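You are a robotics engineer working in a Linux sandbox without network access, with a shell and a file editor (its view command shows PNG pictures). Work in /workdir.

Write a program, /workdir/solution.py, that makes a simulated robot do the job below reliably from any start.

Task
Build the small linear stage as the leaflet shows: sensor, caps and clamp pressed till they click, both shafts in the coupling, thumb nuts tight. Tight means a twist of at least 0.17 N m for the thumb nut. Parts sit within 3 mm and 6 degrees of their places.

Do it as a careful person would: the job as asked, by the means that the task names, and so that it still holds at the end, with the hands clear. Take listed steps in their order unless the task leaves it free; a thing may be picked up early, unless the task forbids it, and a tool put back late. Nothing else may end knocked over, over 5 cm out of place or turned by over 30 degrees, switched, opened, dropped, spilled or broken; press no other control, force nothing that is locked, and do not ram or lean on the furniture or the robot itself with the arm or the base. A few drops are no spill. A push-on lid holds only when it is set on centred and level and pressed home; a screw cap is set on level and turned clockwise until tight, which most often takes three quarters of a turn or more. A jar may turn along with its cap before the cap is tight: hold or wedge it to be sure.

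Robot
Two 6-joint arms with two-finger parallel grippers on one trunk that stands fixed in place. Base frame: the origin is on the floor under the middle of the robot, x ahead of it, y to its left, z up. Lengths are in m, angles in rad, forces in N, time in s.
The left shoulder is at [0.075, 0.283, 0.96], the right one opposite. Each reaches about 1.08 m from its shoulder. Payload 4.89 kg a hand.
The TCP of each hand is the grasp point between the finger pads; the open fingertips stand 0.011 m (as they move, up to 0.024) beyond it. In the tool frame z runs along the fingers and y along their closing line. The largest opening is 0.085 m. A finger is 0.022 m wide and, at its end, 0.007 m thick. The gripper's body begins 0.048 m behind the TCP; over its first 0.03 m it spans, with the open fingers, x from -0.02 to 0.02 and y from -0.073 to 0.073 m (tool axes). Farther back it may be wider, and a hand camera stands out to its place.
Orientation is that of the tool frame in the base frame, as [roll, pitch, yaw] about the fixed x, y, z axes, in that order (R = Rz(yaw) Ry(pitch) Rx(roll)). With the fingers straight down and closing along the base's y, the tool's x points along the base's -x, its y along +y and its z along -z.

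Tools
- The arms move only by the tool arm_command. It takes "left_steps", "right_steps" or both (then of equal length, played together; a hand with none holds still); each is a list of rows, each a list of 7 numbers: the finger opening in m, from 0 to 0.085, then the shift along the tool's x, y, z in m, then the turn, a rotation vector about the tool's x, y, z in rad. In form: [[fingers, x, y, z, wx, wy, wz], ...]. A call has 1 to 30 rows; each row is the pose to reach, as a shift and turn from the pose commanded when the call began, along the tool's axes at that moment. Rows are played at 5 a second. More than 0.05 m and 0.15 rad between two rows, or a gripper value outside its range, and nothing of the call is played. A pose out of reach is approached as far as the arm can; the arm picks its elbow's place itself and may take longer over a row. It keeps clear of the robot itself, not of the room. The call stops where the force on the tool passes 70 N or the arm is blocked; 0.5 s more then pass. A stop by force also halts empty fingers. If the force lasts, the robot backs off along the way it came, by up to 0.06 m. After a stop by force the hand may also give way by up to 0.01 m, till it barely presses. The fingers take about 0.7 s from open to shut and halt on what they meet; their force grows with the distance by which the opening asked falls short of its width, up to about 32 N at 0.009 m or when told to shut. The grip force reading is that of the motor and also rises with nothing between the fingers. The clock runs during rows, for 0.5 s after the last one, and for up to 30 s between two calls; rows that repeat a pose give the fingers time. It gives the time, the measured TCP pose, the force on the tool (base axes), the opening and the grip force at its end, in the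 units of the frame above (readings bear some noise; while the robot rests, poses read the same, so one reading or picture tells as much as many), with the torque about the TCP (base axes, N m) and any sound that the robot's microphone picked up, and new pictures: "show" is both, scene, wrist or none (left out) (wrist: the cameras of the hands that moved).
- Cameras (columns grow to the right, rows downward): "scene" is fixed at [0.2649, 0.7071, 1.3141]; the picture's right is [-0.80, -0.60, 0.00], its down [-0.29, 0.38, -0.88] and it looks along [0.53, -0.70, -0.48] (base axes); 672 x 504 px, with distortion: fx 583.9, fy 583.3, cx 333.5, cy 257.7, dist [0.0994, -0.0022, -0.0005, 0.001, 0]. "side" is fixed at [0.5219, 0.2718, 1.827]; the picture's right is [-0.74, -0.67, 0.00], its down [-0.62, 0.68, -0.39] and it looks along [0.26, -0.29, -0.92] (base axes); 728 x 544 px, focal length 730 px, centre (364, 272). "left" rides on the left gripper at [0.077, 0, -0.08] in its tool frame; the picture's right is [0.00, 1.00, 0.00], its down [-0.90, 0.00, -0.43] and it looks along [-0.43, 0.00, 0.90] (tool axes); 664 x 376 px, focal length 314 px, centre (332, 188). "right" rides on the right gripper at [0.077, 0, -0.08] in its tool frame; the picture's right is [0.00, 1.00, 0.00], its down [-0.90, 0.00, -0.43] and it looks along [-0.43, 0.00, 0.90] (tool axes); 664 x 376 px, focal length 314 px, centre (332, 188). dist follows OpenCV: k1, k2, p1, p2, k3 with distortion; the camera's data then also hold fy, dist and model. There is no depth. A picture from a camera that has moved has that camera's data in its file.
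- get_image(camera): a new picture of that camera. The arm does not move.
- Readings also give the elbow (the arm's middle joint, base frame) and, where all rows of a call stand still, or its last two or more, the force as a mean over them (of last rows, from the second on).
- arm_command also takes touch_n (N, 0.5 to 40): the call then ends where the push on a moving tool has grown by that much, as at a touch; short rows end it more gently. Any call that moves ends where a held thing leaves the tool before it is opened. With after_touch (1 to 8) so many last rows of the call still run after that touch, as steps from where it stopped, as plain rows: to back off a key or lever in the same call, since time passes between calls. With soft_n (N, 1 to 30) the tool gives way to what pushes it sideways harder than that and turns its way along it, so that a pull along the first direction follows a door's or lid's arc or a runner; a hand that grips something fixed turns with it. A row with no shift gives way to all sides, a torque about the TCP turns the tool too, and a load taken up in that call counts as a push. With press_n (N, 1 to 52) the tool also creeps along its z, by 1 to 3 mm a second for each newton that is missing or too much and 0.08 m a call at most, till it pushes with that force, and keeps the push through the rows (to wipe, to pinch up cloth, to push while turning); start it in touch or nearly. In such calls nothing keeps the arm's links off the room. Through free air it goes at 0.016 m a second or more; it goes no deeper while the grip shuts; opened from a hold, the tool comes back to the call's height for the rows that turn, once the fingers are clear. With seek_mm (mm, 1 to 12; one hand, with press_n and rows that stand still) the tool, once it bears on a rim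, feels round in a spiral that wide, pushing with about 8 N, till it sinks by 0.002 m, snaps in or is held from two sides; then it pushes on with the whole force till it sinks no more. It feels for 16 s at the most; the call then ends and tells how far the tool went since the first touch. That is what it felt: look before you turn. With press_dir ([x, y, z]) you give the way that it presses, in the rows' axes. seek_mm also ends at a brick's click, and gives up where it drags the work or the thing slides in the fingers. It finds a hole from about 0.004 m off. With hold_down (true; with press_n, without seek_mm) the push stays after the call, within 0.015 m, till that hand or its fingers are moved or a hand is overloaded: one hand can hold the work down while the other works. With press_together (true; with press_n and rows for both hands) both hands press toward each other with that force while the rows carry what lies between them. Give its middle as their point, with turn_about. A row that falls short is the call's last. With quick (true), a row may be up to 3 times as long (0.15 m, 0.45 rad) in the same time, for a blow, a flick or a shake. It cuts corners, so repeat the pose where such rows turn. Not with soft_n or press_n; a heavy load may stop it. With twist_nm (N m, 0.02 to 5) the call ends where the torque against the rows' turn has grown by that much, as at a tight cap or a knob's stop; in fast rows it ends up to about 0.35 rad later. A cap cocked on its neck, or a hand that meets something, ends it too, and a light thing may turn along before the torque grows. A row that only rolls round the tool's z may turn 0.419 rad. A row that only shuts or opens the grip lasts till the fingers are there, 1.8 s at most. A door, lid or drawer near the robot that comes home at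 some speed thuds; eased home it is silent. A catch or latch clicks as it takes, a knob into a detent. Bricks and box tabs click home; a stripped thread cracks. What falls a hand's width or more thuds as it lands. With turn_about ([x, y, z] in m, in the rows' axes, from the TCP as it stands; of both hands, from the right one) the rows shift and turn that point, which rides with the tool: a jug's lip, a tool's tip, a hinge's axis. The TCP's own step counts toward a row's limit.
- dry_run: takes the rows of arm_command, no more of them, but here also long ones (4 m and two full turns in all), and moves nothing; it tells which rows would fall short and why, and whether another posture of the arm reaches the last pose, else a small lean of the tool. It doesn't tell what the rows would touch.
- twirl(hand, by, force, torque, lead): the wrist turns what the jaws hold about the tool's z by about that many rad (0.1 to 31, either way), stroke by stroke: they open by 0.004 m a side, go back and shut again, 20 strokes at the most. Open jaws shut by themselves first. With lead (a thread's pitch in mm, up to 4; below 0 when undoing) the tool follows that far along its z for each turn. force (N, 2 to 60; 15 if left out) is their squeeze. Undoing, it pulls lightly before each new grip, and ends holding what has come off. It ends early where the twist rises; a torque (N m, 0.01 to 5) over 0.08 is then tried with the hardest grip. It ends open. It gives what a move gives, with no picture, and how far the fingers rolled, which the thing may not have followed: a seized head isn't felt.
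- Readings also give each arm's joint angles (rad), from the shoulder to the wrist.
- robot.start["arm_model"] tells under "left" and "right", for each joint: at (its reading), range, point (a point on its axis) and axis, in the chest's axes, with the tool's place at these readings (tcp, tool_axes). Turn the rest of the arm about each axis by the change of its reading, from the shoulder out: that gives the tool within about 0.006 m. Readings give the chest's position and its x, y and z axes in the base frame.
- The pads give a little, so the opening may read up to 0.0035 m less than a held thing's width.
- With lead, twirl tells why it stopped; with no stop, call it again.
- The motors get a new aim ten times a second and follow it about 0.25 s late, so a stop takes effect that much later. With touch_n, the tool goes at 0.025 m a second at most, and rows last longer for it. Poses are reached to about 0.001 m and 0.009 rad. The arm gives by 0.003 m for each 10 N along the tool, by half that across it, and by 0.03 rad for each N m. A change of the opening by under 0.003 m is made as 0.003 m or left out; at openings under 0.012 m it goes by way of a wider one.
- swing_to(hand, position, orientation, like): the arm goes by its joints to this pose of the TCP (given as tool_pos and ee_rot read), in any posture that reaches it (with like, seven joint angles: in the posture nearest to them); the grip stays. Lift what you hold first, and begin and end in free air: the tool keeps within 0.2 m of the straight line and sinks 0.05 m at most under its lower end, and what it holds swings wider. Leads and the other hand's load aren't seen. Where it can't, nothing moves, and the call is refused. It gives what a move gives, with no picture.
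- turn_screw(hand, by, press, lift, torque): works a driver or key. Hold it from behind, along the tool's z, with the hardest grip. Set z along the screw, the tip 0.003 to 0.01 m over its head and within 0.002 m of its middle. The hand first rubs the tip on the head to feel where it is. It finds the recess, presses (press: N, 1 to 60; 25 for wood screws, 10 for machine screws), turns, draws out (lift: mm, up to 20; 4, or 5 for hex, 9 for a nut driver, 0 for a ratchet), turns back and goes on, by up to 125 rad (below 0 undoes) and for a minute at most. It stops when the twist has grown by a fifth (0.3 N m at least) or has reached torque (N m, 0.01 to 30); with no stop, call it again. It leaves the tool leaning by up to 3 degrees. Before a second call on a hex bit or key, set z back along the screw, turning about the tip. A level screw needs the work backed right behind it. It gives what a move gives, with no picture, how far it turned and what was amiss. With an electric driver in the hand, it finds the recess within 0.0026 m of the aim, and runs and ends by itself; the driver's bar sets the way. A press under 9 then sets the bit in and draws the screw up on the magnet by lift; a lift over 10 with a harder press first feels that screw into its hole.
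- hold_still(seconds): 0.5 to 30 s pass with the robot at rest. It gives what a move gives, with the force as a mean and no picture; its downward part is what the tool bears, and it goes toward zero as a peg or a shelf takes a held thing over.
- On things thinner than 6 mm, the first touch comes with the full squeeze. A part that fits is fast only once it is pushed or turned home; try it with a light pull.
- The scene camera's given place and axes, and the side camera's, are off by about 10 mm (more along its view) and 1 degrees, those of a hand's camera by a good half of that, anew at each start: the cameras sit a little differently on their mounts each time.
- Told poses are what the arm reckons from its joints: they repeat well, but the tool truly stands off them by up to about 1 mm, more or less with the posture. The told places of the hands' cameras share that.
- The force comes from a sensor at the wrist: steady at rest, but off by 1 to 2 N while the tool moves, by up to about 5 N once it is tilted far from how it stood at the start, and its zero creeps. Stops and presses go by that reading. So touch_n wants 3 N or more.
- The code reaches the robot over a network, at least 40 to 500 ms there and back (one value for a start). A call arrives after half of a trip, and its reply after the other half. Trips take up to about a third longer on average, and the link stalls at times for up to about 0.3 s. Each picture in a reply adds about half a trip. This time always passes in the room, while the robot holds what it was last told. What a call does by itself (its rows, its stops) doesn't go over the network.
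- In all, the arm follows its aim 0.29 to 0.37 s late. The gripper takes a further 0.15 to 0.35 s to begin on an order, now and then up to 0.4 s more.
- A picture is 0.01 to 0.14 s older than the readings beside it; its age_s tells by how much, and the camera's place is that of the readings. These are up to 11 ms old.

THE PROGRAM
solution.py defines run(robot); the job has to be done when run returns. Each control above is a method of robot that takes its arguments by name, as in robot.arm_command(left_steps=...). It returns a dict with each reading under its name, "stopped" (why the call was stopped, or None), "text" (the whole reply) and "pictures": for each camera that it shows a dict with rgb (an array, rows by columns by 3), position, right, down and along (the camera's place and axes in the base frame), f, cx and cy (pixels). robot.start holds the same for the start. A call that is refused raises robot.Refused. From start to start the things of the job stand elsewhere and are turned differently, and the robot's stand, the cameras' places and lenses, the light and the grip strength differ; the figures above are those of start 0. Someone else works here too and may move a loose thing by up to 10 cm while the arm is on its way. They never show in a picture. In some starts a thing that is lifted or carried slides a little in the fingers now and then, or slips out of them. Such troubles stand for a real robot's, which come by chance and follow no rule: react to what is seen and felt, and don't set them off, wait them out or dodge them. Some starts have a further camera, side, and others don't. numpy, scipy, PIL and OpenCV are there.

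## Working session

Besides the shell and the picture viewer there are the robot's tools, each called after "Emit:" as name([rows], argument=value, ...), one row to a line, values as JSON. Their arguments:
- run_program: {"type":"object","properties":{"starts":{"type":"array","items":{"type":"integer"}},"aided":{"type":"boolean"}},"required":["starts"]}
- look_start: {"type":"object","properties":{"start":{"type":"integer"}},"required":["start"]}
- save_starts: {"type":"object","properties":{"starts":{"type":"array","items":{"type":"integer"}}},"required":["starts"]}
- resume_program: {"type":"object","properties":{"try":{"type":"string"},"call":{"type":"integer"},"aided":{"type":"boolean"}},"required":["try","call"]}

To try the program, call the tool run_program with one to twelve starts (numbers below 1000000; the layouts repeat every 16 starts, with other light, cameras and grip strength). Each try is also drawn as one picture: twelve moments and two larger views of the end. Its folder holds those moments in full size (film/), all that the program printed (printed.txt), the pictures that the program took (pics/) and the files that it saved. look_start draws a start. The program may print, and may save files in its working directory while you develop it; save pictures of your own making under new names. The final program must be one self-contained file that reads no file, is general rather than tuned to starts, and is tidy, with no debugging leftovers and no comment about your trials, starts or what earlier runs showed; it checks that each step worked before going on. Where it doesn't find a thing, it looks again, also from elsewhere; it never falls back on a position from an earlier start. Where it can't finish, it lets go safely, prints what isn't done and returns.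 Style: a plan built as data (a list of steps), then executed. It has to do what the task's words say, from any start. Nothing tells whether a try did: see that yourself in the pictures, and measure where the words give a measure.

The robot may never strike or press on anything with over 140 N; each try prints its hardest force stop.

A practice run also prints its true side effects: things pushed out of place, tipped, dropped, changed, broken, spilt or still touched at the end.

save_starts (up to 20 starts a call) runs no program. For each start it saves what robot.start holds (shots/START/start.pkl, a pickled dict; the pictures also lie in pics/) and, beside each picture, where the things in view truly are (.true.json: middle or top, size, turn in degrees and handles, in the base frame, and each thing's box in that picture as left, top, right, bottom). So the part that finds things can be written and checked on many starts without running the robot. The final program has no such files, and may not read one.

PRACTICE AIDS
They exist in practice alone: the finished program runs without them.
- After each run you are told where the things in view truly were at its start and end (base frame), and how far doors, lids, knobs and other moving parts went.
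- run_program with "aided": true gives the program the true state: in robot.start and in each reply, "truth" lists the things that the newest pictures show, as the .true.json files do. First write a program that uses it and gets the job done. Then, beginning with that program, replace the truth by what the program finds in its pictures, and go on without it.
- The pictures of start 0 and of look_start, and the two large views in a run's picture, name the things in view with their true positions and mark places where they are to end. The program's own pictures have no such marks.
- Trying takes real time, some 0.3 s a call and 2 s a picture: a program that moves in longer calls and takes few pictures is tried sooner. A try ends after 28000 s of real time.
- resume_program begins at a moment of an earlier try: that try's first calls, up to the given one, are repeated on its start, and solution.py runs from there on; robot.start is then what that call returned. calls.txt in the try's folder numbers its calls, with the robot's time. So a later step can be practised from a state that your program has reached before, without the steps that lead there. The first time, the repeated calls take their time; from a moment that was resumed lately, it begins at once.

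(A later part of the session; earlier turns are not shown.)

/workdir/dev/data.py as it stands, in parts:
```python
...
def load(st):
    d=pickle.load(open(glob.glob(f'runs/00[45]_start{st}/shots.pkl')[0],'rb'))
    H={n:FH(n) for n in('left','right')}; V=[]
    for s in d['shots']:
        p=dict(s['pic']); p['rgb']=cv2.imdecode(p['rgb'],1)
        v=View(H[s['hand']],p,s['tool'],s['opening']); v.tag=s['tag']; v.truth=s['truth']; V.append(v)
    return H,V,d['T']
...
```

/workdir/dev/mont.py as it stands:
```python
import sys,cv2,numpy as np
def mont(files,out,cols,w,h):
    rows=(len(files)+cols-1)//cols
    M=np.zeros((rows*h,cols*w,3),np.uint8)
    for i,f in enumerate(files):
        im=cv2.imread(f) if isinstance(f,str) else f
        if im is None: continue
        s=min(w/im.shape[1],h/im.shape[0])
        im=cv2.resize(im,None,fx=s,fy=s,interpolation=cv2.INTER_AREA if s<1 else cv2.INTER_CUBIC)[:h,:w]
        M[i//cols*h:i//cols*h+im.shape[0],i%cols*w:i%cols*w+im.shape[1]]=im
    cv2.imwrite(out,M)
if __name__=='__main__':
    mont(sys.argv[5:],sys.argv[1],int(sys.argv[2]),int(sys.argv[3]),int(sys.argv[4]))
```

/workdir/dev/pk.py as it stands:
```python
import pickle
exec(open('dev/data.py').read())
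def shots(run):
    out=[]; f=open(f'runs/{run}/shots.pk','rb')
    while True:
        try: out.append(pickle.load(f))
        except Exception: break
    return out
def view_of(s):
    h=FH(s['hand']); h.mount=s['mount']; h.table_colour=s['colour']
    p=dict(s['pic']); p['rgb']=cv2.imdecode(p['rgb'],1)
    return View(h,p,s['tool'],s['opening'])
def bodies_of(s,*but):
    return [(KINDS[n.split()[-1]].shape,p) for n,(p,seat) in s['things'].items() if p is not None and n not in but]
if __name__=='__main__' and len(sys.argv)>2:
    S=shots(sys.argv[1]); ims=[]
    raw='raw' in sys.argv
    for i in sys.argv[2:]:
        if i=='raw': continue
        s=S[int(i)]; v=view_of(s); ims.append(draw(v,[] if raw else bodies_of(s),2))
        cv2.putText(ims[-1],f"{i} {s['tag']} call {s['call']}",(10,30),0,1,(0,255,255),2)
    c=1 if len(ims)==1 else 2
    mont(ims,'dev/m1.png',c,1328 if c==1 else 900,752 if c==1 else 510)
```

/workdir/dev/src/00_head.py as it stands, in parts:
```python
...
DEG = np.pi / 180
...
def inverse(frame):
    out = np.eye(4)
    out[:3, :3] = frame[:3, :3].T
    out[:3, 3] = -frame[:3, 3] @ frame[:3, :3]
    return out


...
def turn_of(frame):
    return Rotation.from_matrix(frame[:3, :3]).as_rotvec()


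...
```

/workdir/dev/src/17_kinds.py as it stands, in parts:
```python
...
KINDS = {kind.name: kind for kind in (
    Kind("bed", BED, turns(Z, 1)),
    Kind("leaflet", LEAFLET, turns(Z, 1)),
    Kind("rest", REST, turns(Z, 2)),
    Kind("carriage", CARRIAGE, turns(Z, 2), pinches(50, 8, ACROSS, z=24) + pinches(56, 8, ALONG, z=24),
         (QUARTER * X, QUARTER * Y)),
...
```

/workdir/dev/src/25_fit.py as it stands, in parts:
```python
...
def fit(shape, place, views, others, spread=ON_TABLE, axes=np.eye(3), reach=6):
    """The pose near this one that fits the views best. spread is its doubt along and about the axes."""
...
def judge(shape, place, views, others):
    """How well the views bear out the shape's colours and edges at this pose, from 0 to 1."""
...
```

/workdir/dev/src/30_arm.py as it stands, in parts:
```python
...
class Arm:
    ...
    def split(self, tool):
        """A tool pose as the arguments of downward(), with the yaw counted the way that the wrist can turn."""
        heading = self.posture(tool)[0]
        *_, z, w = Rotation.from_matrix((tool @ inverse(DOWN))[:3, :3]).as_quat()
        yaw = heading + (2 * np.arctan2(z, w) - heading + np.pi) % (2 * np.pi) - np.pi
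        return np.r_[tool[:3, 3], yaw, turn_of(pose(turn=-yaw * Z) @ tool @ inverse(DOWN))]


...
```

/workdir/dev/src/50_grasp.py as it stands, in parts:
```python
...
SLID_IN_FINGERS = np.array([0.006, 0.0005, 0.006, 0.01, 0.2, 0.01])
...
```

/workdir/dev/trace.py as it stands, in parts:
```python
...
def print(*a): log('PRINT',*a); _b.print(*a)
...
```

View /workdir/dev/m1.png

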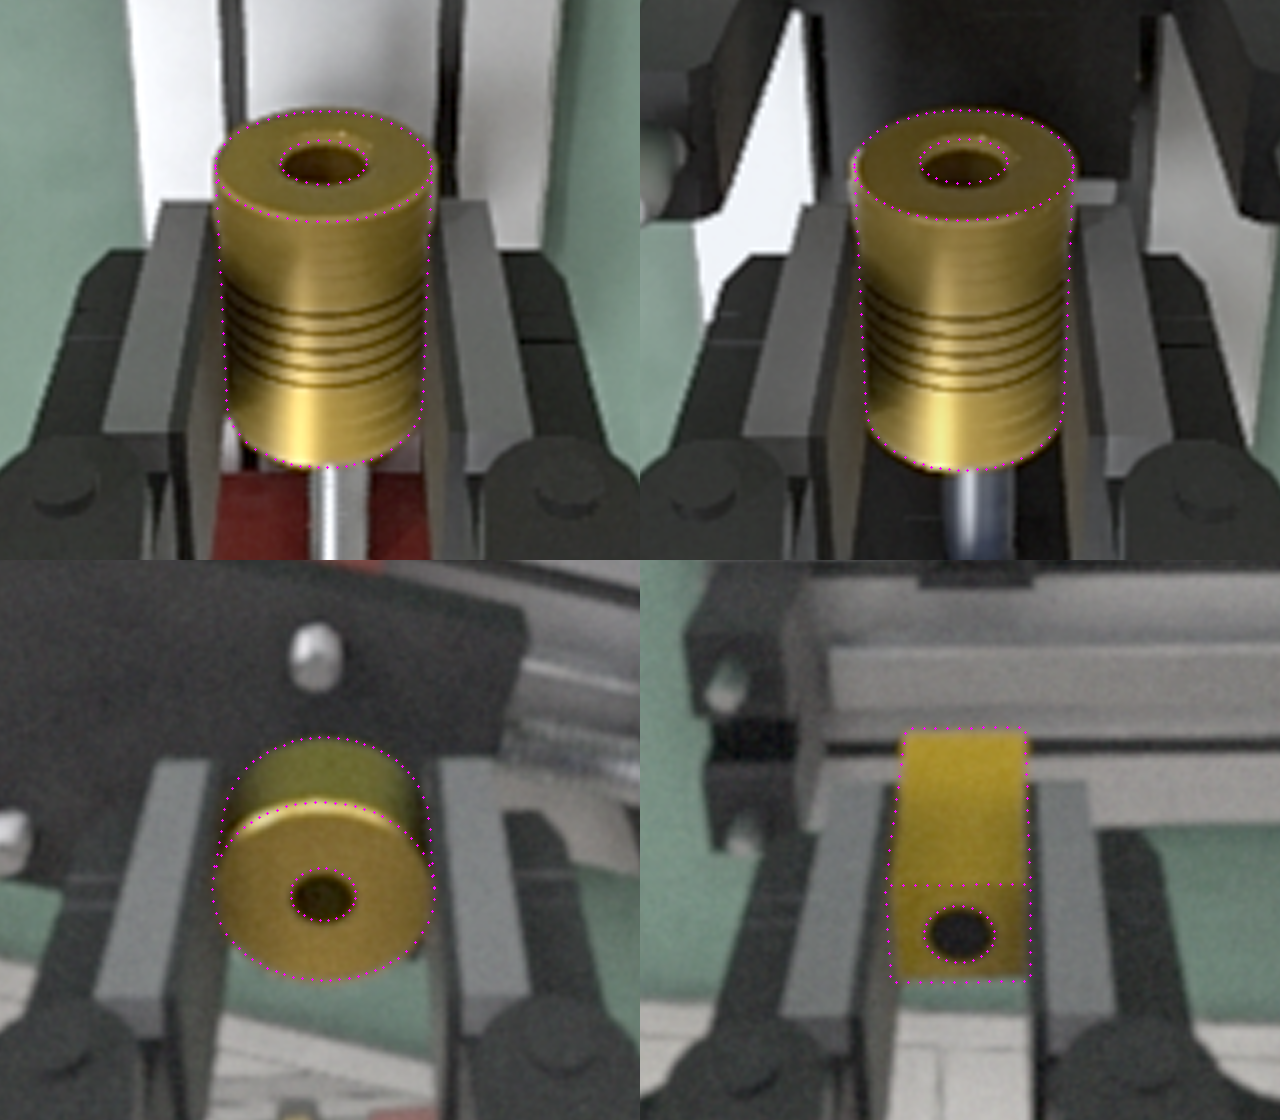

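```bash
cd /workdir && cat > dev/z2.py <<'E'
import sys; A=sys.argv[1:]; sys.argv=['x']
exec(open('dev/pk.py').read())
np.set_printoptions(precision=1)
D=[]
for run in A:
    S=shots(run)
    for i,s in enumerate(S):
        if s['load'] and S[i-1]['tag']=='pick_up': D.append((run,i,s))
import os
def table(kind,shape,show=False):
    out=[]
    for run,i,s in D:
        n=s['load'][0]
        if n.split()[-1]!=kind: continue
        v=view_of(s); P=s['things'][n][0]; oth=bodies_of(s,n)
        Q=fit(shape,P,[v],oth,SLID_IN_FINGERS,v.tool[:3,:3],reach=10)
        d=v.tool[:3,:3].T@(Q[:3,3]-P[:3,3])*1000; r=v.tool[:3,:3].T@turn_of(Q@inverse(P))/DEG
        out.append(np.r_[d,(d[2]-d[0])/1.414,(d[2]+d[0])/1.414,r[1],100*judge(shape,Q,[v],oth)])
        if show: print('   ',run,i,out[-1])
    out=np.array(out); return f'n={len(out)} xyz,los,across,ry,score mean {out.mean(0)} sd {out.std(0)}'
if 'T' not in os.environ:
    for k in KINDS:
        if KINDS[k].grasps: print(k,table(k,KINDS[k].shape))
else: exec(os.environ['T'])
E
OMP_NUM_THREADS=1 python3 dev/z2.py 010_start{0,1,2,3}
T="
for r,h,b in ((10.7,14.8,4.3),(11,15,4.3),(11,14.8,4.4),(10.9,14.9,4.4)):
    print(r,h,b,table('coupling',Shape(rod(GOLD, 0, (0, 0), r, both(h)), rod(BLACK, 0, (0, 0), b, both(h+.05)))))
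" OMP_NUM_THREADS=1 python3 dev/z2.py 010_start{0,1,2,3}
```

```text
carriage n=4 xyz,los,across,ry,score mean [-0.   0.  -0.4 -0.3 -0.3 -0.1 77.4] sd [0.3 0.  0.4 0.5 0.1 0.4 3.6]
motor n=4 xyz,los,across,ry,score mean [ 0.1 -0.  -0.5 -0.4 -0.3 -0.1 87.9] sd [0.3 0.1 0.7 0.7 0.3 0.3 4.8]
plate n=8 xyz,los,across,ry,score mean [ 0.3  0.  -0.4 -0.5 -0.1 -0.2 83.9] sd [ 0.9  0.   0.6  0.8  0.6  0.7 11.8]
screw n=4 xyz,los,across,ry,score mean [ 0.6  0.2 -0.7 -0.9 -0.1  1.5 64.3] sd [ 0.4  0.3  0.5  0.6  0.3  0.8 11.4]
clamp n=7 xyz,los,across,ry,score mean [-0.   0.   0.1  0.1  0.1 -0.1 87.5] sd [0.4 0.  0.6 0.6 0.4 0.3 3.4]
cap n=13 xyz,los,across,ry,score mean [-1.1  0.   1.8  2.   0.5  0.1 82.5] sd [0.5 0.1 1.2 1.1 0.7 0.9 5.3]
coupling n=5 xyz,los,across,ry,score mean [ 1.2 -0.  -1.3 -1.8 -0.1  1.5 72.3] sd [0.2 0.1 0.2 0.2 0.2 0.3 1.4]
nut n=4 xyz,los,across,ry,score mean [-1.5 -0.   3.3  3.4  1.3  3.6 70.5] sd [0.8 0.  2.4 2.2 1.1 5.  2.9]
sensor n=4 xyz,los,across,ry,score mean [-2.1  0.   2.9  3.5  0.6  0.4 84.7] sd [0.5 0.1 0.5 0.7 0.2 0.3 4. ]
10.7 14.8 4.3 n=5 xyz,los,across,ry,score mean [ 1.2 -0.  -1.3 -1.8 -0.1  1.5 72.3] sd [0.2 0.1 0.2 0.2 0.2 0.3 1.4]
11 15 4.3 n=5 xyz,los,across,ry,score mean [-0.4  0.   0.8  0.9  0.3  1.2 76.2] sd [0.2 0.  0.4 0.3 0.3 0.3 1.6]
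11 14.8 4.4 n=5 xyz,los,across,ry,score mean [ 0.1  0.   0.2  0.1  0.2  0.8 75.3] sd [0.2 0.1 0.5 0.4 0.3 0.3 1.3]
10.9 14.9 4.4 n=5 xyz,los,across,ry,score mean [ 0.2  0.  -0.  -0.2  0.1  1.2 74.6] sd [0.1 0.1 0.4 0.3 0.3 0.3 1.7]
```

```bash
cd /workdir && T="
for r,h,b in ((10.95,14.75,4.4),(11,14.7,4.6),(11,14.75,4.2)):
    print(r,h,b,table('coupling',Shape(rod(GOLD, 0, (0, 0), r, both(h)), rod(BLACK, 0, (0, 0), b, both(h+.05)))))
for a,l,h,r in ((7.85,20.75,7.85,2.8),(7.8,20.6,7.8,2.8),(8,20.6,8,2.7),(7.8,20.6,7.5,2.7),(7.8,20.6,7.5,2.9)):
    print('cap',a,l,h,r,table('cap',Shape(box(BLUE, both(a), both(l), (-8,h)),*[rod(BLACK, 2, (0, s * 14), r, (-8.05,h+.05)) for s in SIDES])))
for a,l,h,r in ((6.8,5.8,14.8,3.5),(6.8,5.8,14.8,3.4),(6.85,5.85,14.6,3.4)):
    print('sensor',a,l,h,r,table('sensor',Shape(box(GOLD, both(a), both(l), (-15,h)), rod(BLACK, 2, (0, 0), r, (14, h+.05)))))
for R,lo,h,r in ((10.8,-3,8.7,3.25),(10.7,-3,8.7,3.25),(10.7,-2.6,8.7,3.2),(10.8,-3,8.4,3.1),(10.7,-3,8.9,3.1)):
    print('nut',R,lo,h,r,table('nut',Shape(rod(GOLD, 2, (0, 0), R, (lo, h)), rod(GOLD, 2, (0, 0), 7, (-9, 0)),rod(BLACK, 2, (0, 0), r, (-9.05, h+.05))),R==10.8))
" OMP_NUM_THREADS=1 python3 dev/z2.py 010_start{0,1,2,3}; grep -h -A12 -E "STEP (first cap|sensor|clamp|screw)" runs/010_start[013]/log.txt | grep -E "STEP|#|at \[" | sed -E 's/M \[[^]]*\]//' | cut -c1-130 | head -90
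```

```text
10.95 14.75 4.4 n=5 xyz,los,across,ry,score mean [ 0.4  0.  -0.2 -0.4  0.1  0.8 75.1] sd [0.2 0.1 0.5 0.4 0.3 0.3 1.3]
11 14.7 4.6 n=5 xyz,los,across,ry,score mean [ 0.4  0.  -0.1 -0.3  0.2  0.6 72.4] sd [0.2 0.1 0.5 0.5 0.3 0.3 0.9]
11 14.75 4.2 n=5 xyz,los,across,ry,score mean [ 0.2  0.   0.1 -0.1  0.2  0.8 77.2] sd [0.2 0.1 0.5 0.5 0.3 0.3 1.2]
cap 7.85 20.75 7.85 2.8 n=13 xyz,los,across,ry,score mean [-0.  -0.   0.4  0.3  0.3  0.5 80.5] sd [0.5 0.1 1.2 1.1 0.7 0.6 5.2]
cap 7.8 20.6 7.8 2.8 n=13 xyz,los,across,ry,score mean [ 0.5  0.  -0.2 -0.4  0.2  0.7 79.4] sd [0.5 0.1 1.3 1.2 0.7 0.6 4.6]
cap 8 20.6 8 2.7 n=13 xyz,los,across,ry,score mean [-0.3 -0.   0.8  0.8  0.4  0.3 80.7] sd [0.7 0.1 1.5 1.4 0.7 1.1 6.2]
cap 7.8 20.6 7.5 2.7 n=13 xyz,los,across,ry,score mean [ 0.8  0.  -0.7 -1.   0.1  0.7 80.8] sd [0.4 0.1 1.1 0.9 0.7 0.5 4.8]
cap 7.8 20.6 7.5 2.9 n=13 xyz,los,across,ry,score mean [ 0.8  0.  -0.7 -1.   0.1  1.  77.6] sd [0.3 0.1 1.1 0.9 0.7 0.6 5.2]
sensor 6.8 5.8 14.8 3.5 n=4 xyz,los,across,ry,score mean [-0.9 -0.   1.2  1.5  0.3  0.4 82.2] sd [0.3 0.  0.5 0.5 0.3 0.3 4.3]
sensor 6.8 5.8 14.8 3.4 n=4 xyz,los,across,ry,score mean [-0.5 -0.   0.7  0.9  0.2  0.  82.8] sd [0.3 0.  0.4 0.5 0.2 0.3 4.8]
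sensor 6.85 5.85 14.6 3.4 n=4 xyz,los,across,ry,score mean [-0.6 -0.   0.8  1.   0.1  0.3 83.8] sd [0.3 0.  0.5 0.5 0.3 0.3 5.7]
    010_start0 70 [ 0.3 -0.  -0.7 -0.7 -0.3 -2.1 70.3]
    010_start0 76 [-1.4  0.   3.7  3.6  1.6  7.8 70.9]
    010_start3 86 [ 0.2 -0.1  0.3  0.1  0.4 -1.6 70.7]
    010_start3 92 [-2.3 -0.   6.2  6.   2.8  7.8 62.6]
nut 10.8 -3 8.7 3.25 n=4 xyz,los,across,ry,score mean [-0.8 -0.   2.4  2.3  1.1  3.  68.6] sd [1.1 0.  2.7 2.7 1.2 4.8 3.5]
nut 10.7 -3 8.7 3.25 n=4 xyz,los,across,ry,score mean [-0.5 -0.   2.   1.7  1.   2.6 67.9] sd [1.3 0.  2.9 3.  1.2 4.7 3.6]
nut 10.7 -2.6 8.7 3.2 n=4 xyz,los,across,ry,score mean [-0.3  0.   1.8  1.4  1.   2.9 67.2] sd [1.8 0.  3.4 3.7 1.2 4.3 3.8]
    010_start0 70 [ 0.9  0.  -1.6 -1.7 -0.5 -1.5 70.3]
    010_start0 76 [-1.1  0.1  2.9  2.8  1.3  8.2 73.4]
    010_start3 86 [ 0.9 -0.1 -0.6 -1.1  0.2 -1.  70.3]
    010_start3 92 [-1.9 -0.1  5.4  5.2  2.5  8.2 65.4]
nut 10.8 -3 8.4 3.1 n=4 xyz,los,across,ry,score mean [-0.3 -0.   1.5  1.3  0.9  3.5 69.9] sd [1.2 0.1 2.8 2.8 1.1 4.7 2.8]
nut 10.7 -3 8.9 3.1 n=4 xyz,los,across,ry,score mean [-0.7 -0.   2.3  2.1  1.2  2.4 70.4] sd [1.2 0.  2.9 2.9 1.2 4.8 3.6]
STEP sensor call 18 cpu 29
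      # 33 r {'touch_n': 8} F [0.4, -0.3, 1.3]  w 0.0141 stopped in row 13 touch 
      at [120.6 -27.1  36.6][-0.  -0.1  0.1]
      # 34 r {'touch_n': 26} F [-1.3, -0.7, 3.4]  w 0.0141 stopped in row 12 touch {'heard': 'snap'}
      at [120.7 -26.7  35.4][ 0.2 -0.1  0.1]
STEP screw call 55 cpu 33
      # 73 r {'touch_n': 5} F [0.4, -0.3, -0.2]  w 0.0095 stopped in row 22 touch 
      at [53.9  0.1 46.6][-0.1  0.6 -0.2]
STEP first cap call 76 cpu 35
      # 90 r {'touch_n': 8} F [3.7, -0.4, 0.6]  w 0.016 stopped in row 14 touch {'heard': 'snap'}
      at [-37.1   0.4  58.5][  -0.    -0.5 -179.9]
STEP second cap call 93 cpu 37
STEP clamp call 168 cpu 46
      # 182 l {'touch_n': 8} F [0.3, -0.1, 1.3]  w 0.016 stopped in row 14 touch 
      at [-111.1   -0.2   76.5][ -0.4  -0.2 179.9]
      # 183 l {'touch_n': 26} F [0.2, -0.2, 2.8]  w 0.016 stopped in row 13 touch {'heard': 'snap'}
      at [-111.1    0.    75.7][ -0.1  -0.2 179.9]
STEP sensor call 18 cpu 30
      # 33 r {'touch_n': 8} F [0.0, 0.2, 2.2]  w 0.014 stopped in row 12 touch 
      at [120.8 -27.1  36.8][  0.2   0.1 179.9]
      # 34 r {'touch_n': 26} F [-0.7, -0.6, 1.9]  w 0.014 stopped in row 10 touch {'heard': 'snap'}
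      at [121.1 -27.1  35.8][  0.2   0.  179.9]
STEP screw call 54 cpu 34
      # 71 r {'touch_n': 5} F [-0.8, 0.8, 2.1]  w 0.0095 stopped in row 20 touch 
      at [54.7  0.2 47.6][-179.8   -0.    -0.6]
      # 72 r {'touch_n': 8} F [0.1, 0.6, 1.6]  w 0.0095 stopped in row 5 touch 
      at [54.7  0.2 47.8][-179.9   -0.    -0.1]
      # 73 r {'touch_n': 10} F [-0.3, -0.2, 1.7]  w 0.0095 stopped in row 6 touch 
      at [54.6  0.7 47.8][-179.9   -0.     0. ]
STEP first cap call 107 cpu 38
      # 119 r {'touch_n': 3} F [-0.3, 0.2, 0.7]  w 0.0161 stopped in row 11 touch 
      at [ 197.4 -136.9    8.5][ -16.8 -179.1    0.9]
      # 135 l {'touch_n': 3} F [0.3, 0.1, 1.8]  w 0.0161 stopped in row 9 touch 
      at [ 195.  -138.8    9.8][ -17.  -178.8    0.1]
STEP first cap call 139 cpu 44
      # 156 l {'touch_n': 8} F [0.3, -0.5, 2.0]  w 0.0161 stopped in row 12 touch 
      at [-36.4   0.1  59.2][-0.  0.  0.]
      # 157 l {'touch_n': 26} F [0.0, -0.2, 2.4]  w 0.0161 stopped in row 12 touch {'heard': 'snap'}
      at [-36.3   0.2  58.3][ 0.4 -0.3  0. ]
STEP clamp call 247 cpu 56
      # 260 l {'touch_n': 3} F [0.9, 0.6, 2.0]  w 0.0598 stopped in row 10 touch 
      at [-274.9  -48.     8.4][163.1  74.6  -0.2]
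      # 276 l {'touch_n': 8} F [1.4, -0.6, 1.5]  w 0.0161 stopped in row 13 touch 
STEP sensor call 18 cpu 30
      # 33 r {'touch_n': 8} F [0.5, -0.1, 0.8]  w 0.0139 stopped in row 13 touch 
      at [120.8 -26.6  37. ][-0.  -0.   0.3]
      # 34 r {'touch_n': 26} F [0.0, -0.3, 1.0]  w 0.0139 stopped in row 9 touch {'heard': 'snap'}
      at [121.  -26.8  35.7][ 0.  -0.   0.3]
STEP screw call 56 cpu 35
      # 73 r {'touch_n': 5} F [0.7, 0.0, -2.3]  w 0.0096 stopped in row 8 touch 
      at [53.4 -1.5 67. ][-0.  -0.4  0.5]
      # 74 r {'touch_n': 8} F [1.3, -0.4, -1.6]  w 0.0096 stopped in row 15 touch 
      at [53.1 -0.6 53. ][-0.2  0.1  0.3]
      # 75 r {'touch_n': 10} F [2.9, -1.3, 0.4]  w 0.0096 stopped in row 10 touch 
      at [54.1 -0.3 47.1][ 0.2 -0.5  0.1]
STEP first cap call 78 cpu 37
      # 92 r {'touch_n': 8} F [0.7, -0.1, 1.0]  w 0.0161 stopped in row 14 touch 
      at [-36.8   0.   59.2][179.9   0.4  -0.2]
      # 93 r {'touch_n': 26} F [0.4, -0.2, 2.0]  w 0.0161 stopped in row 13 touch {'heard': 'snap'}
      at [-36.6   0.   58. ][179.9   0.4  -0.2]
STEP clamp call 243 cpu 64
      # 258 r {'touch_n': 8} F [0.5, 0.6, 1.2]  w 0.0161 stopped in row 13 touch 
      at [-111.     0.1   76.4][ 0.3 -0.1 -0.1]
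      # 259 r {'touch_n': 26} F [-4.7, -3.3, 3.6]  w 0.0161 stopped in row 13 touch {'heard': 'snap'}
      at [-110.8    0.    75.1][ 0.5 -0.1 -0.1]
```

```bash
cd /workdir && ls runs/002_start0/pics runs/003_start12/pics | head -60; ls *.png dev/*.png 2>/dev/null; python3 dev/mont.py dev/m1.png 4 332 188 $(ls runs/002_start0/pics/*.png | head -24)
```

```text
runs/002_start0/pics:
000_left.json
000_left.png
000_right.json
000_right.png
000_scene.json
000_scene.png
000_side.json
000_side.png
002_right.json
002_right.png
004_right.json
004_right.png
007_right.json
007_right.png
009_right.json
009_right.png
011_right.json
011_right.png
013_right.json
013_right.png
015_right.json
015_right.png
018_right.json
018_right.png
020_right.json
020_right.png
022_right.json
022_right.png
024_right.json
024_right.png
027_right.json
027_right.png
029_right.json
029_right.png

runs/003_start12/pics:
000_left.json
000_left.png
000_right.json
000_right.png
000_scene.json
000_scene.png
000_side.json
000_side.png
004_right.json
004_right.png
006_right.json
006_right.png
008_right.json
008_right.png
010_right.json
010_right.png
013_right.json
013_right.png
015_right.json
015_right.png
017_right.json
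017_right.png
021_right.json
dev/m1.png
dev/m2.png
```

View /workdir/dev/m1.png

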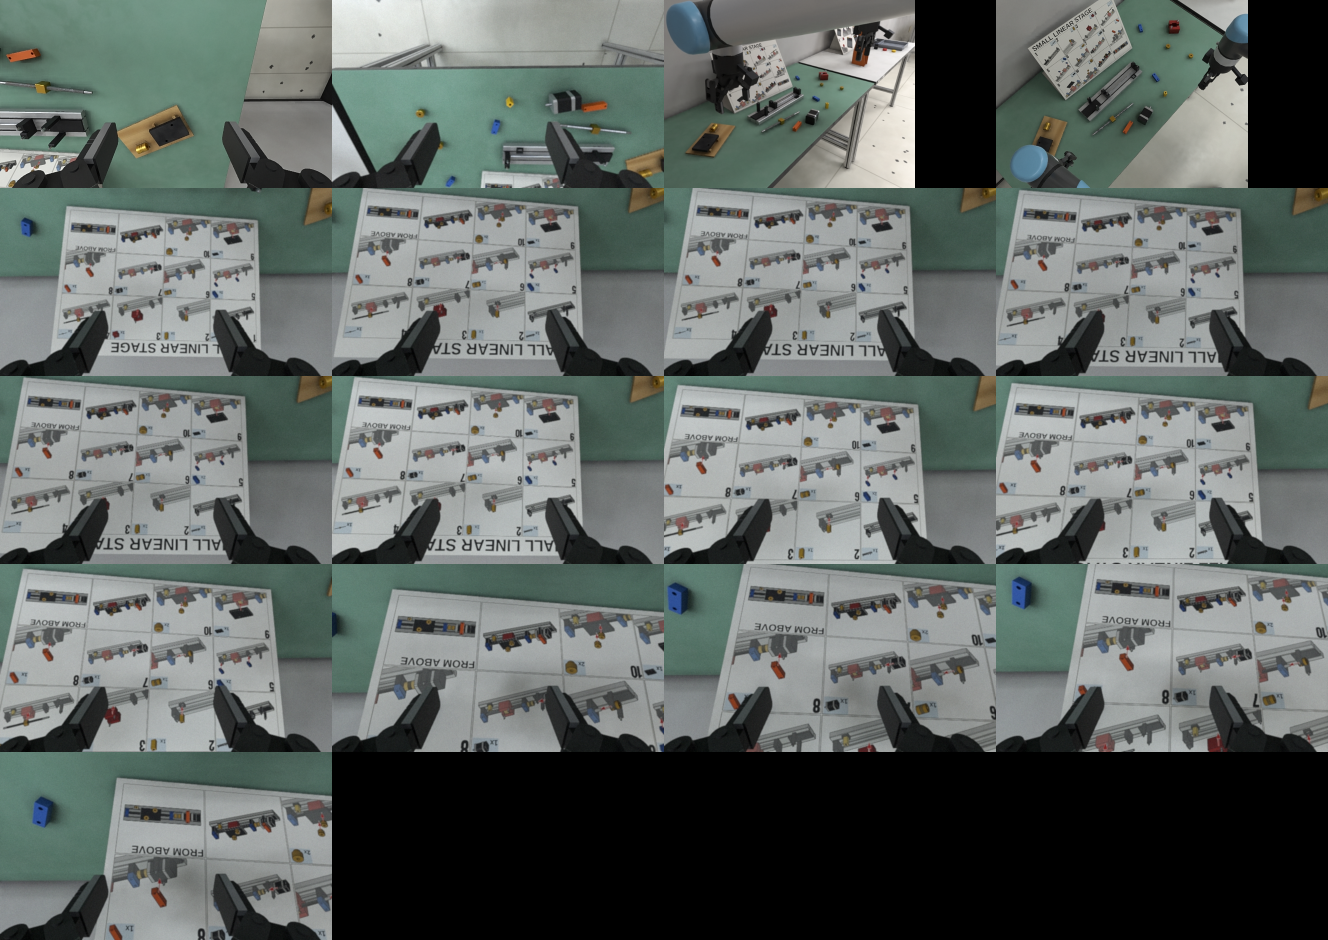

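```bash
cd /workdir && python3 - <<'E'
import cv2,numpy as np
ims=[]
for n,(x0,y0,x1,y1) in (('022',(110,90,305,160)),('024',(100,30,270,95)),('027',(190,15,360,80)),('029',(235,85,420,160))):
    im=cv2.imread(f'runs/002_start0/pics/{n}_right.png')[y0:y1,x0:x1]
    im=cv2.resize(im,None,fx=7,fy=7,interpolation=cv2.INTER_LANCZOS4)
    ims.append((255*(im/180.).clip(0,1)**.7).astype(np.uint8)[50:-60])
from dev.mont import mont
mont(ims,'dev/m1.png',1,1365,340)
E
```

```text
(no output)
```

View /workdir/dev/m1.png

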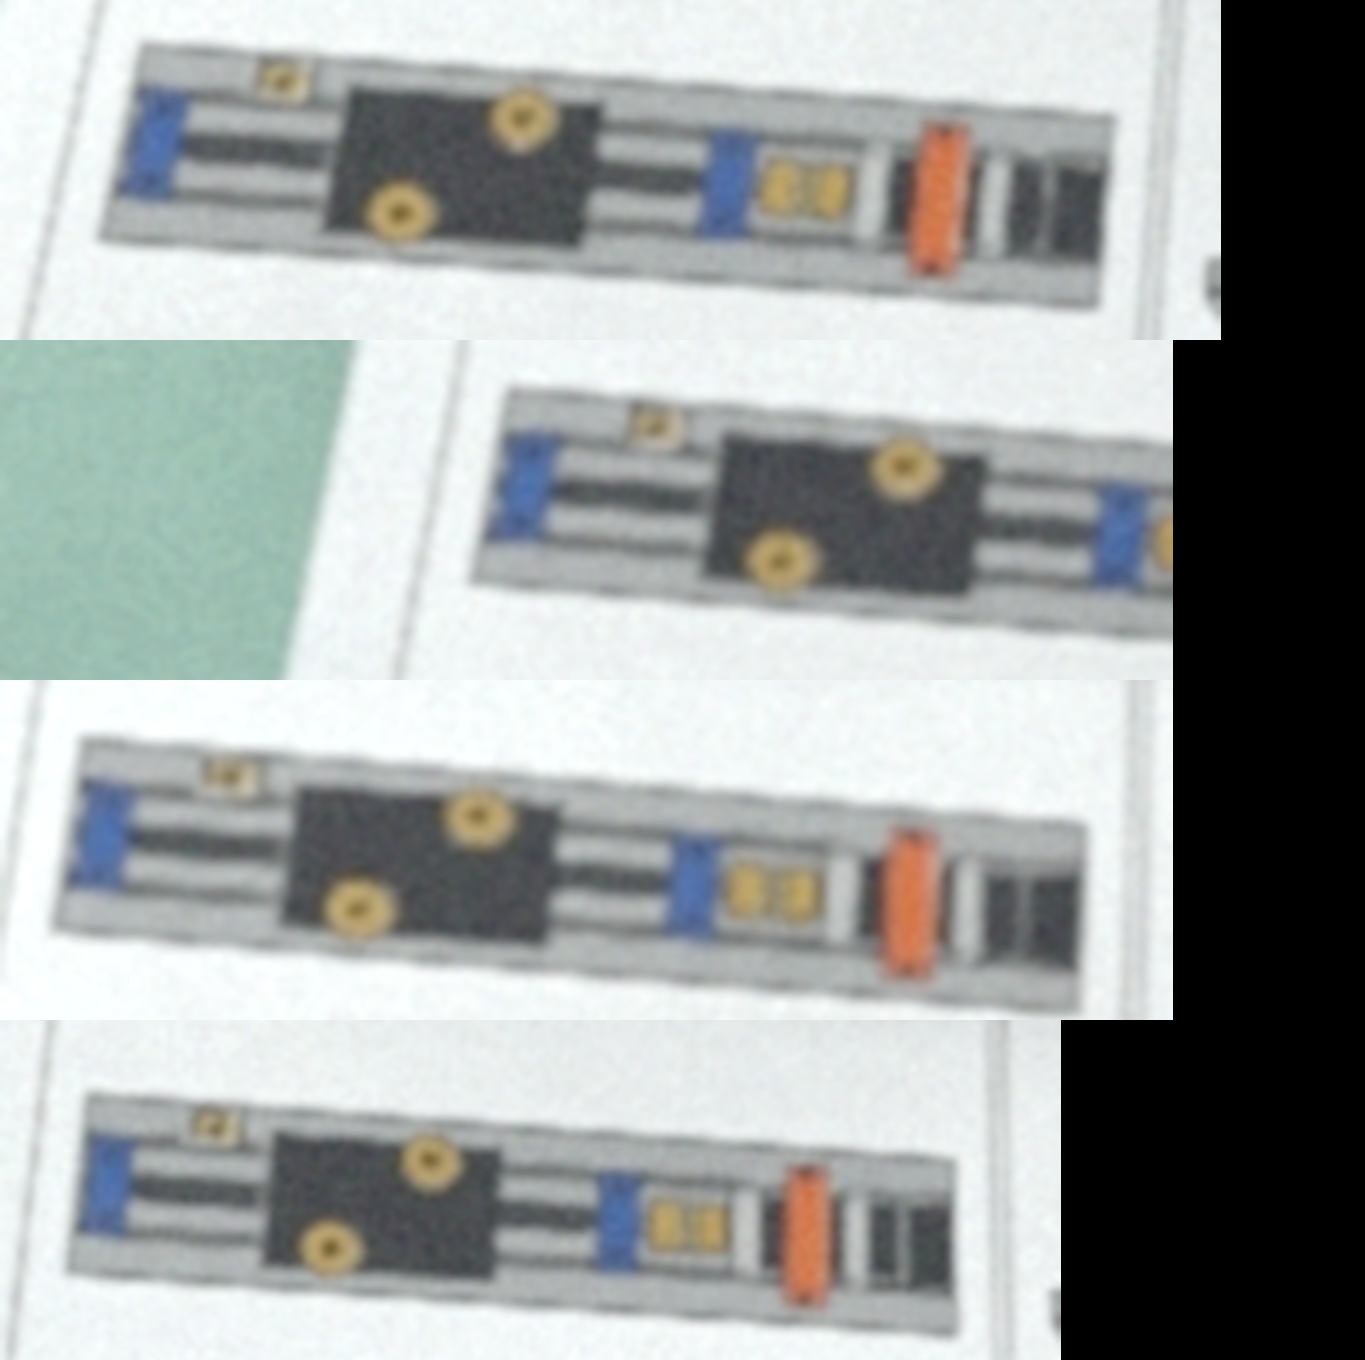

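```bash
cd /workdir && sed -n 79,100p runs/010_start1/log.txt | cut -c1-200; python3 - <<'E'
import pickle
d=pickle.load(open('/workdir/shots/0/start.pkl','rb'))
print(d.keys()); print({k:v for k,v in d['pictures']['left'].items() if k!='rgb'})
E
grep -h "stopped" runs/008_start3/log.txt | sed -E 's/.*(stopped in)/\1/; s/[0-9.]+/N/g' | sort | uniq -c | cut -c1-420
```

```text
STEP first cap call 107 cpu 38
   inspect cap True [ 801.6 -353.4  747.7][ -0.    0.  125.1] pic 32  | true err [ 0.6 -1.4 -0.3] tilt 0 on bed [380.6 -91.3   8. ]
   grasp right w 0.016 cost 0.0 lean 0 roll 40 stop (array([ 720., -180.,  767.]), 0)
   load pic 34 score 1.0 d [-1.  -0.   0.5] [-0.   0.1  0. ] w 0.0161  | true err [ 0.7 -0.8 -1.7] tilt 0 on bed [ 196.5 -137.    39. ]
      # 119 r {'touch_n': 3} F [-0.3, 0.2, 0.7] M [-0.03, -0.06, -0.01] w 0.0161 stopped in row 11 touch 
      at [ 197.4 -136.9    8.5][ -16.8 -179.1    0.9]
   inspect cap True [ 719.5 -181.3  747.9][127.3 127.3   0. ] pic 35  | true err [-0.5 -1.3 -0.1] tilt 0 on bed [ 196.3 -138.     8. ]
   grasp left w 0.016 cost 0.0 lean 0 roll 34 stop False
TROUBLE the hand cannot bring the first cap to its place as it holds it score 0.9 pic 36 call 131
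   load pic 37 score 1.01 d [-0.3  0.1  0.8] [-0.  -0.7  0. ] w 0.0161  | true err [ 0.6  0.5 -0.2] tilt 0 on bed [ 195.9 -139.9   36. ]
      # 135 l {'touch_n': 3} F [0.3, 0.1, 1.8] M [-0.04, 0.03, 0.0] w 0.0161 stopped in row 9 touch 
      at [ 195.  -138.8    9.8][ -17.  -178.8    0.1]
   inspect bed True [817.7  40.5 739.6][  0.2  -0.3 -79.3] pic 38  | true err [-0.3  1.5 -0.4] tilt 0
STEP first cap call 139 cpu 44
   inspect cap True [ 718.3 -181.3  748. ][127.7 126.9   0. ] pic 39  | true err [ 0.3 -1.3 -0. ] tilt 0 on bed [ 195.9 -139.9    8. ]
   grasp left w 0.016 cost 0.0 lean 0 roll 33 stop False
   load pic 41 score 1.04 d [-0.3 -0.   0.3] [-0.  -0.6 -0. ] w 0.0161  | true err [-0.1  1.   0.6] tilt 0 on bed [-37.7   0.2 106. ]
   bed True 0.75 d [ 0.3 -0.4  0.6][-0.1  0.1 -0. ]  | true err [-0.7  1.1  0.2] tilt 0
   load pic 42 score 1.05 d [-0.1 -0.   0.1] [ 0.  -0.1 -0.1] w 0.0161  | true err [0.9 1.  0.4] tilt 0 on bed [-36.9  -1.   70. ]
   bed True 0.71 d [-0.2  0.2 -0. ][-0.2  0.1  0. ]  | true err [-0.5  1.3  0.2] tilt 0
      # 156 l {'touch_n': 8} F [0.3, -0.5, 2.0] M [0.09, 0.03, 0.01] w 0.0161 stopped in row 12 touch 
      at [-36.4   0.1  59.2][-0.  0.  0.]
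dict_keys(['stopped', 'text', 'time_s', 'left_tool_pos', 'left_ee_rot', 'left_wrist_force', 'left_moment', 'left_grip_width', 'left_grasp_force', 'left_joint angles', 'left_elbow', 'right_tool_pos', 'right_ee_rot', 'right_wrist_force', 'right_moment', 'right_grip_width', 'right_grasp_force', 'right_joint angles', 'right_elbow', 'chest position', 'chest axes', 'pictures', 'arm_model'])
{'position': array([0.6445, 0.3575, 1.0816]), 'right': array([ 1.7e-03,  1.0e+00, -9.0e-04]), 'down': array([ 0.9023, -0.0011,  0.4311]), 'along': array([ 0.4311, -0.0015, -0.9023]), 'f': 314.2, 'cx': 332.0, 'cy': 188.0, 'age_s': 0.102}
      1    # N twirl {'hand': 'right', 'by': N, 'force': N, 'torque': N, 'lead': N} [ N -N  N] [N, -N, N] [N, N, N] N | fingers rolled: N strokes: N stopped: the jaws are shut, and hold nothing ['fingers rolled', 'strokes']
      1    # N twirl {'hand': 'right', 'by': N, 'force': N, 'torque': N, 'lead': N} [ N -N  N] [N, N, N] [-N, N, N] N | fingers rolled: N strokes: N stopped: the jaws are shut, and hold nothing ['fingers rolled', 'strokes']
      1    # N twirl {'hand': 'right', 'by': N, 'force': N, 'torque': N, 'lead': N} [N -N N] [N, -N, N] [N, N, N] N | fingers rolled: N strokes: N stopped: the grip shut on nothing ['fingers rolled', 'strokes']
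      1    # N twirl {'hand': 'right', 'by': N, 'force': N, 'torque': N, 'lead': N} [N -N N] [N, -N, N] [N, N, N] N | fingers rolled: N strokes: N stopped: the jaws are shut, and hold nothing ['fingers rolled', 'strokes']
      1 stopped in row N (left hand): it sank and bears again, or is held from two sides; the commanded pose is now the measured one ["left joints allow a turn about the tool's z of", 'the left tool went since the first touch']
      2 stopped in row N (left hand): the force on the tool changed by as much as was asked; the commanded pose now lies on the row's line, as far along as the tool got ["left joints allow a turn about the tool's z of"]
      1 stopped in row N (right hand): it sank and bears again, or is held from two sides; the commanded pose is now the measured one ["right joints allow a turn about the tool's z of", 'the right tool went since the first touch', 'heard']
      5 stopped in row N (right hand): the force on the tool changed by as much as was asked; the commanded pose now lies on the row's line, as far along as the tool got ["right joints allow a turn about the tool's z of"]
      1 stopped in row N (right hand): the held thing left the tool; the commanded pose is now the measured one ["right joints allow a turn about the tool's z of"]
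```

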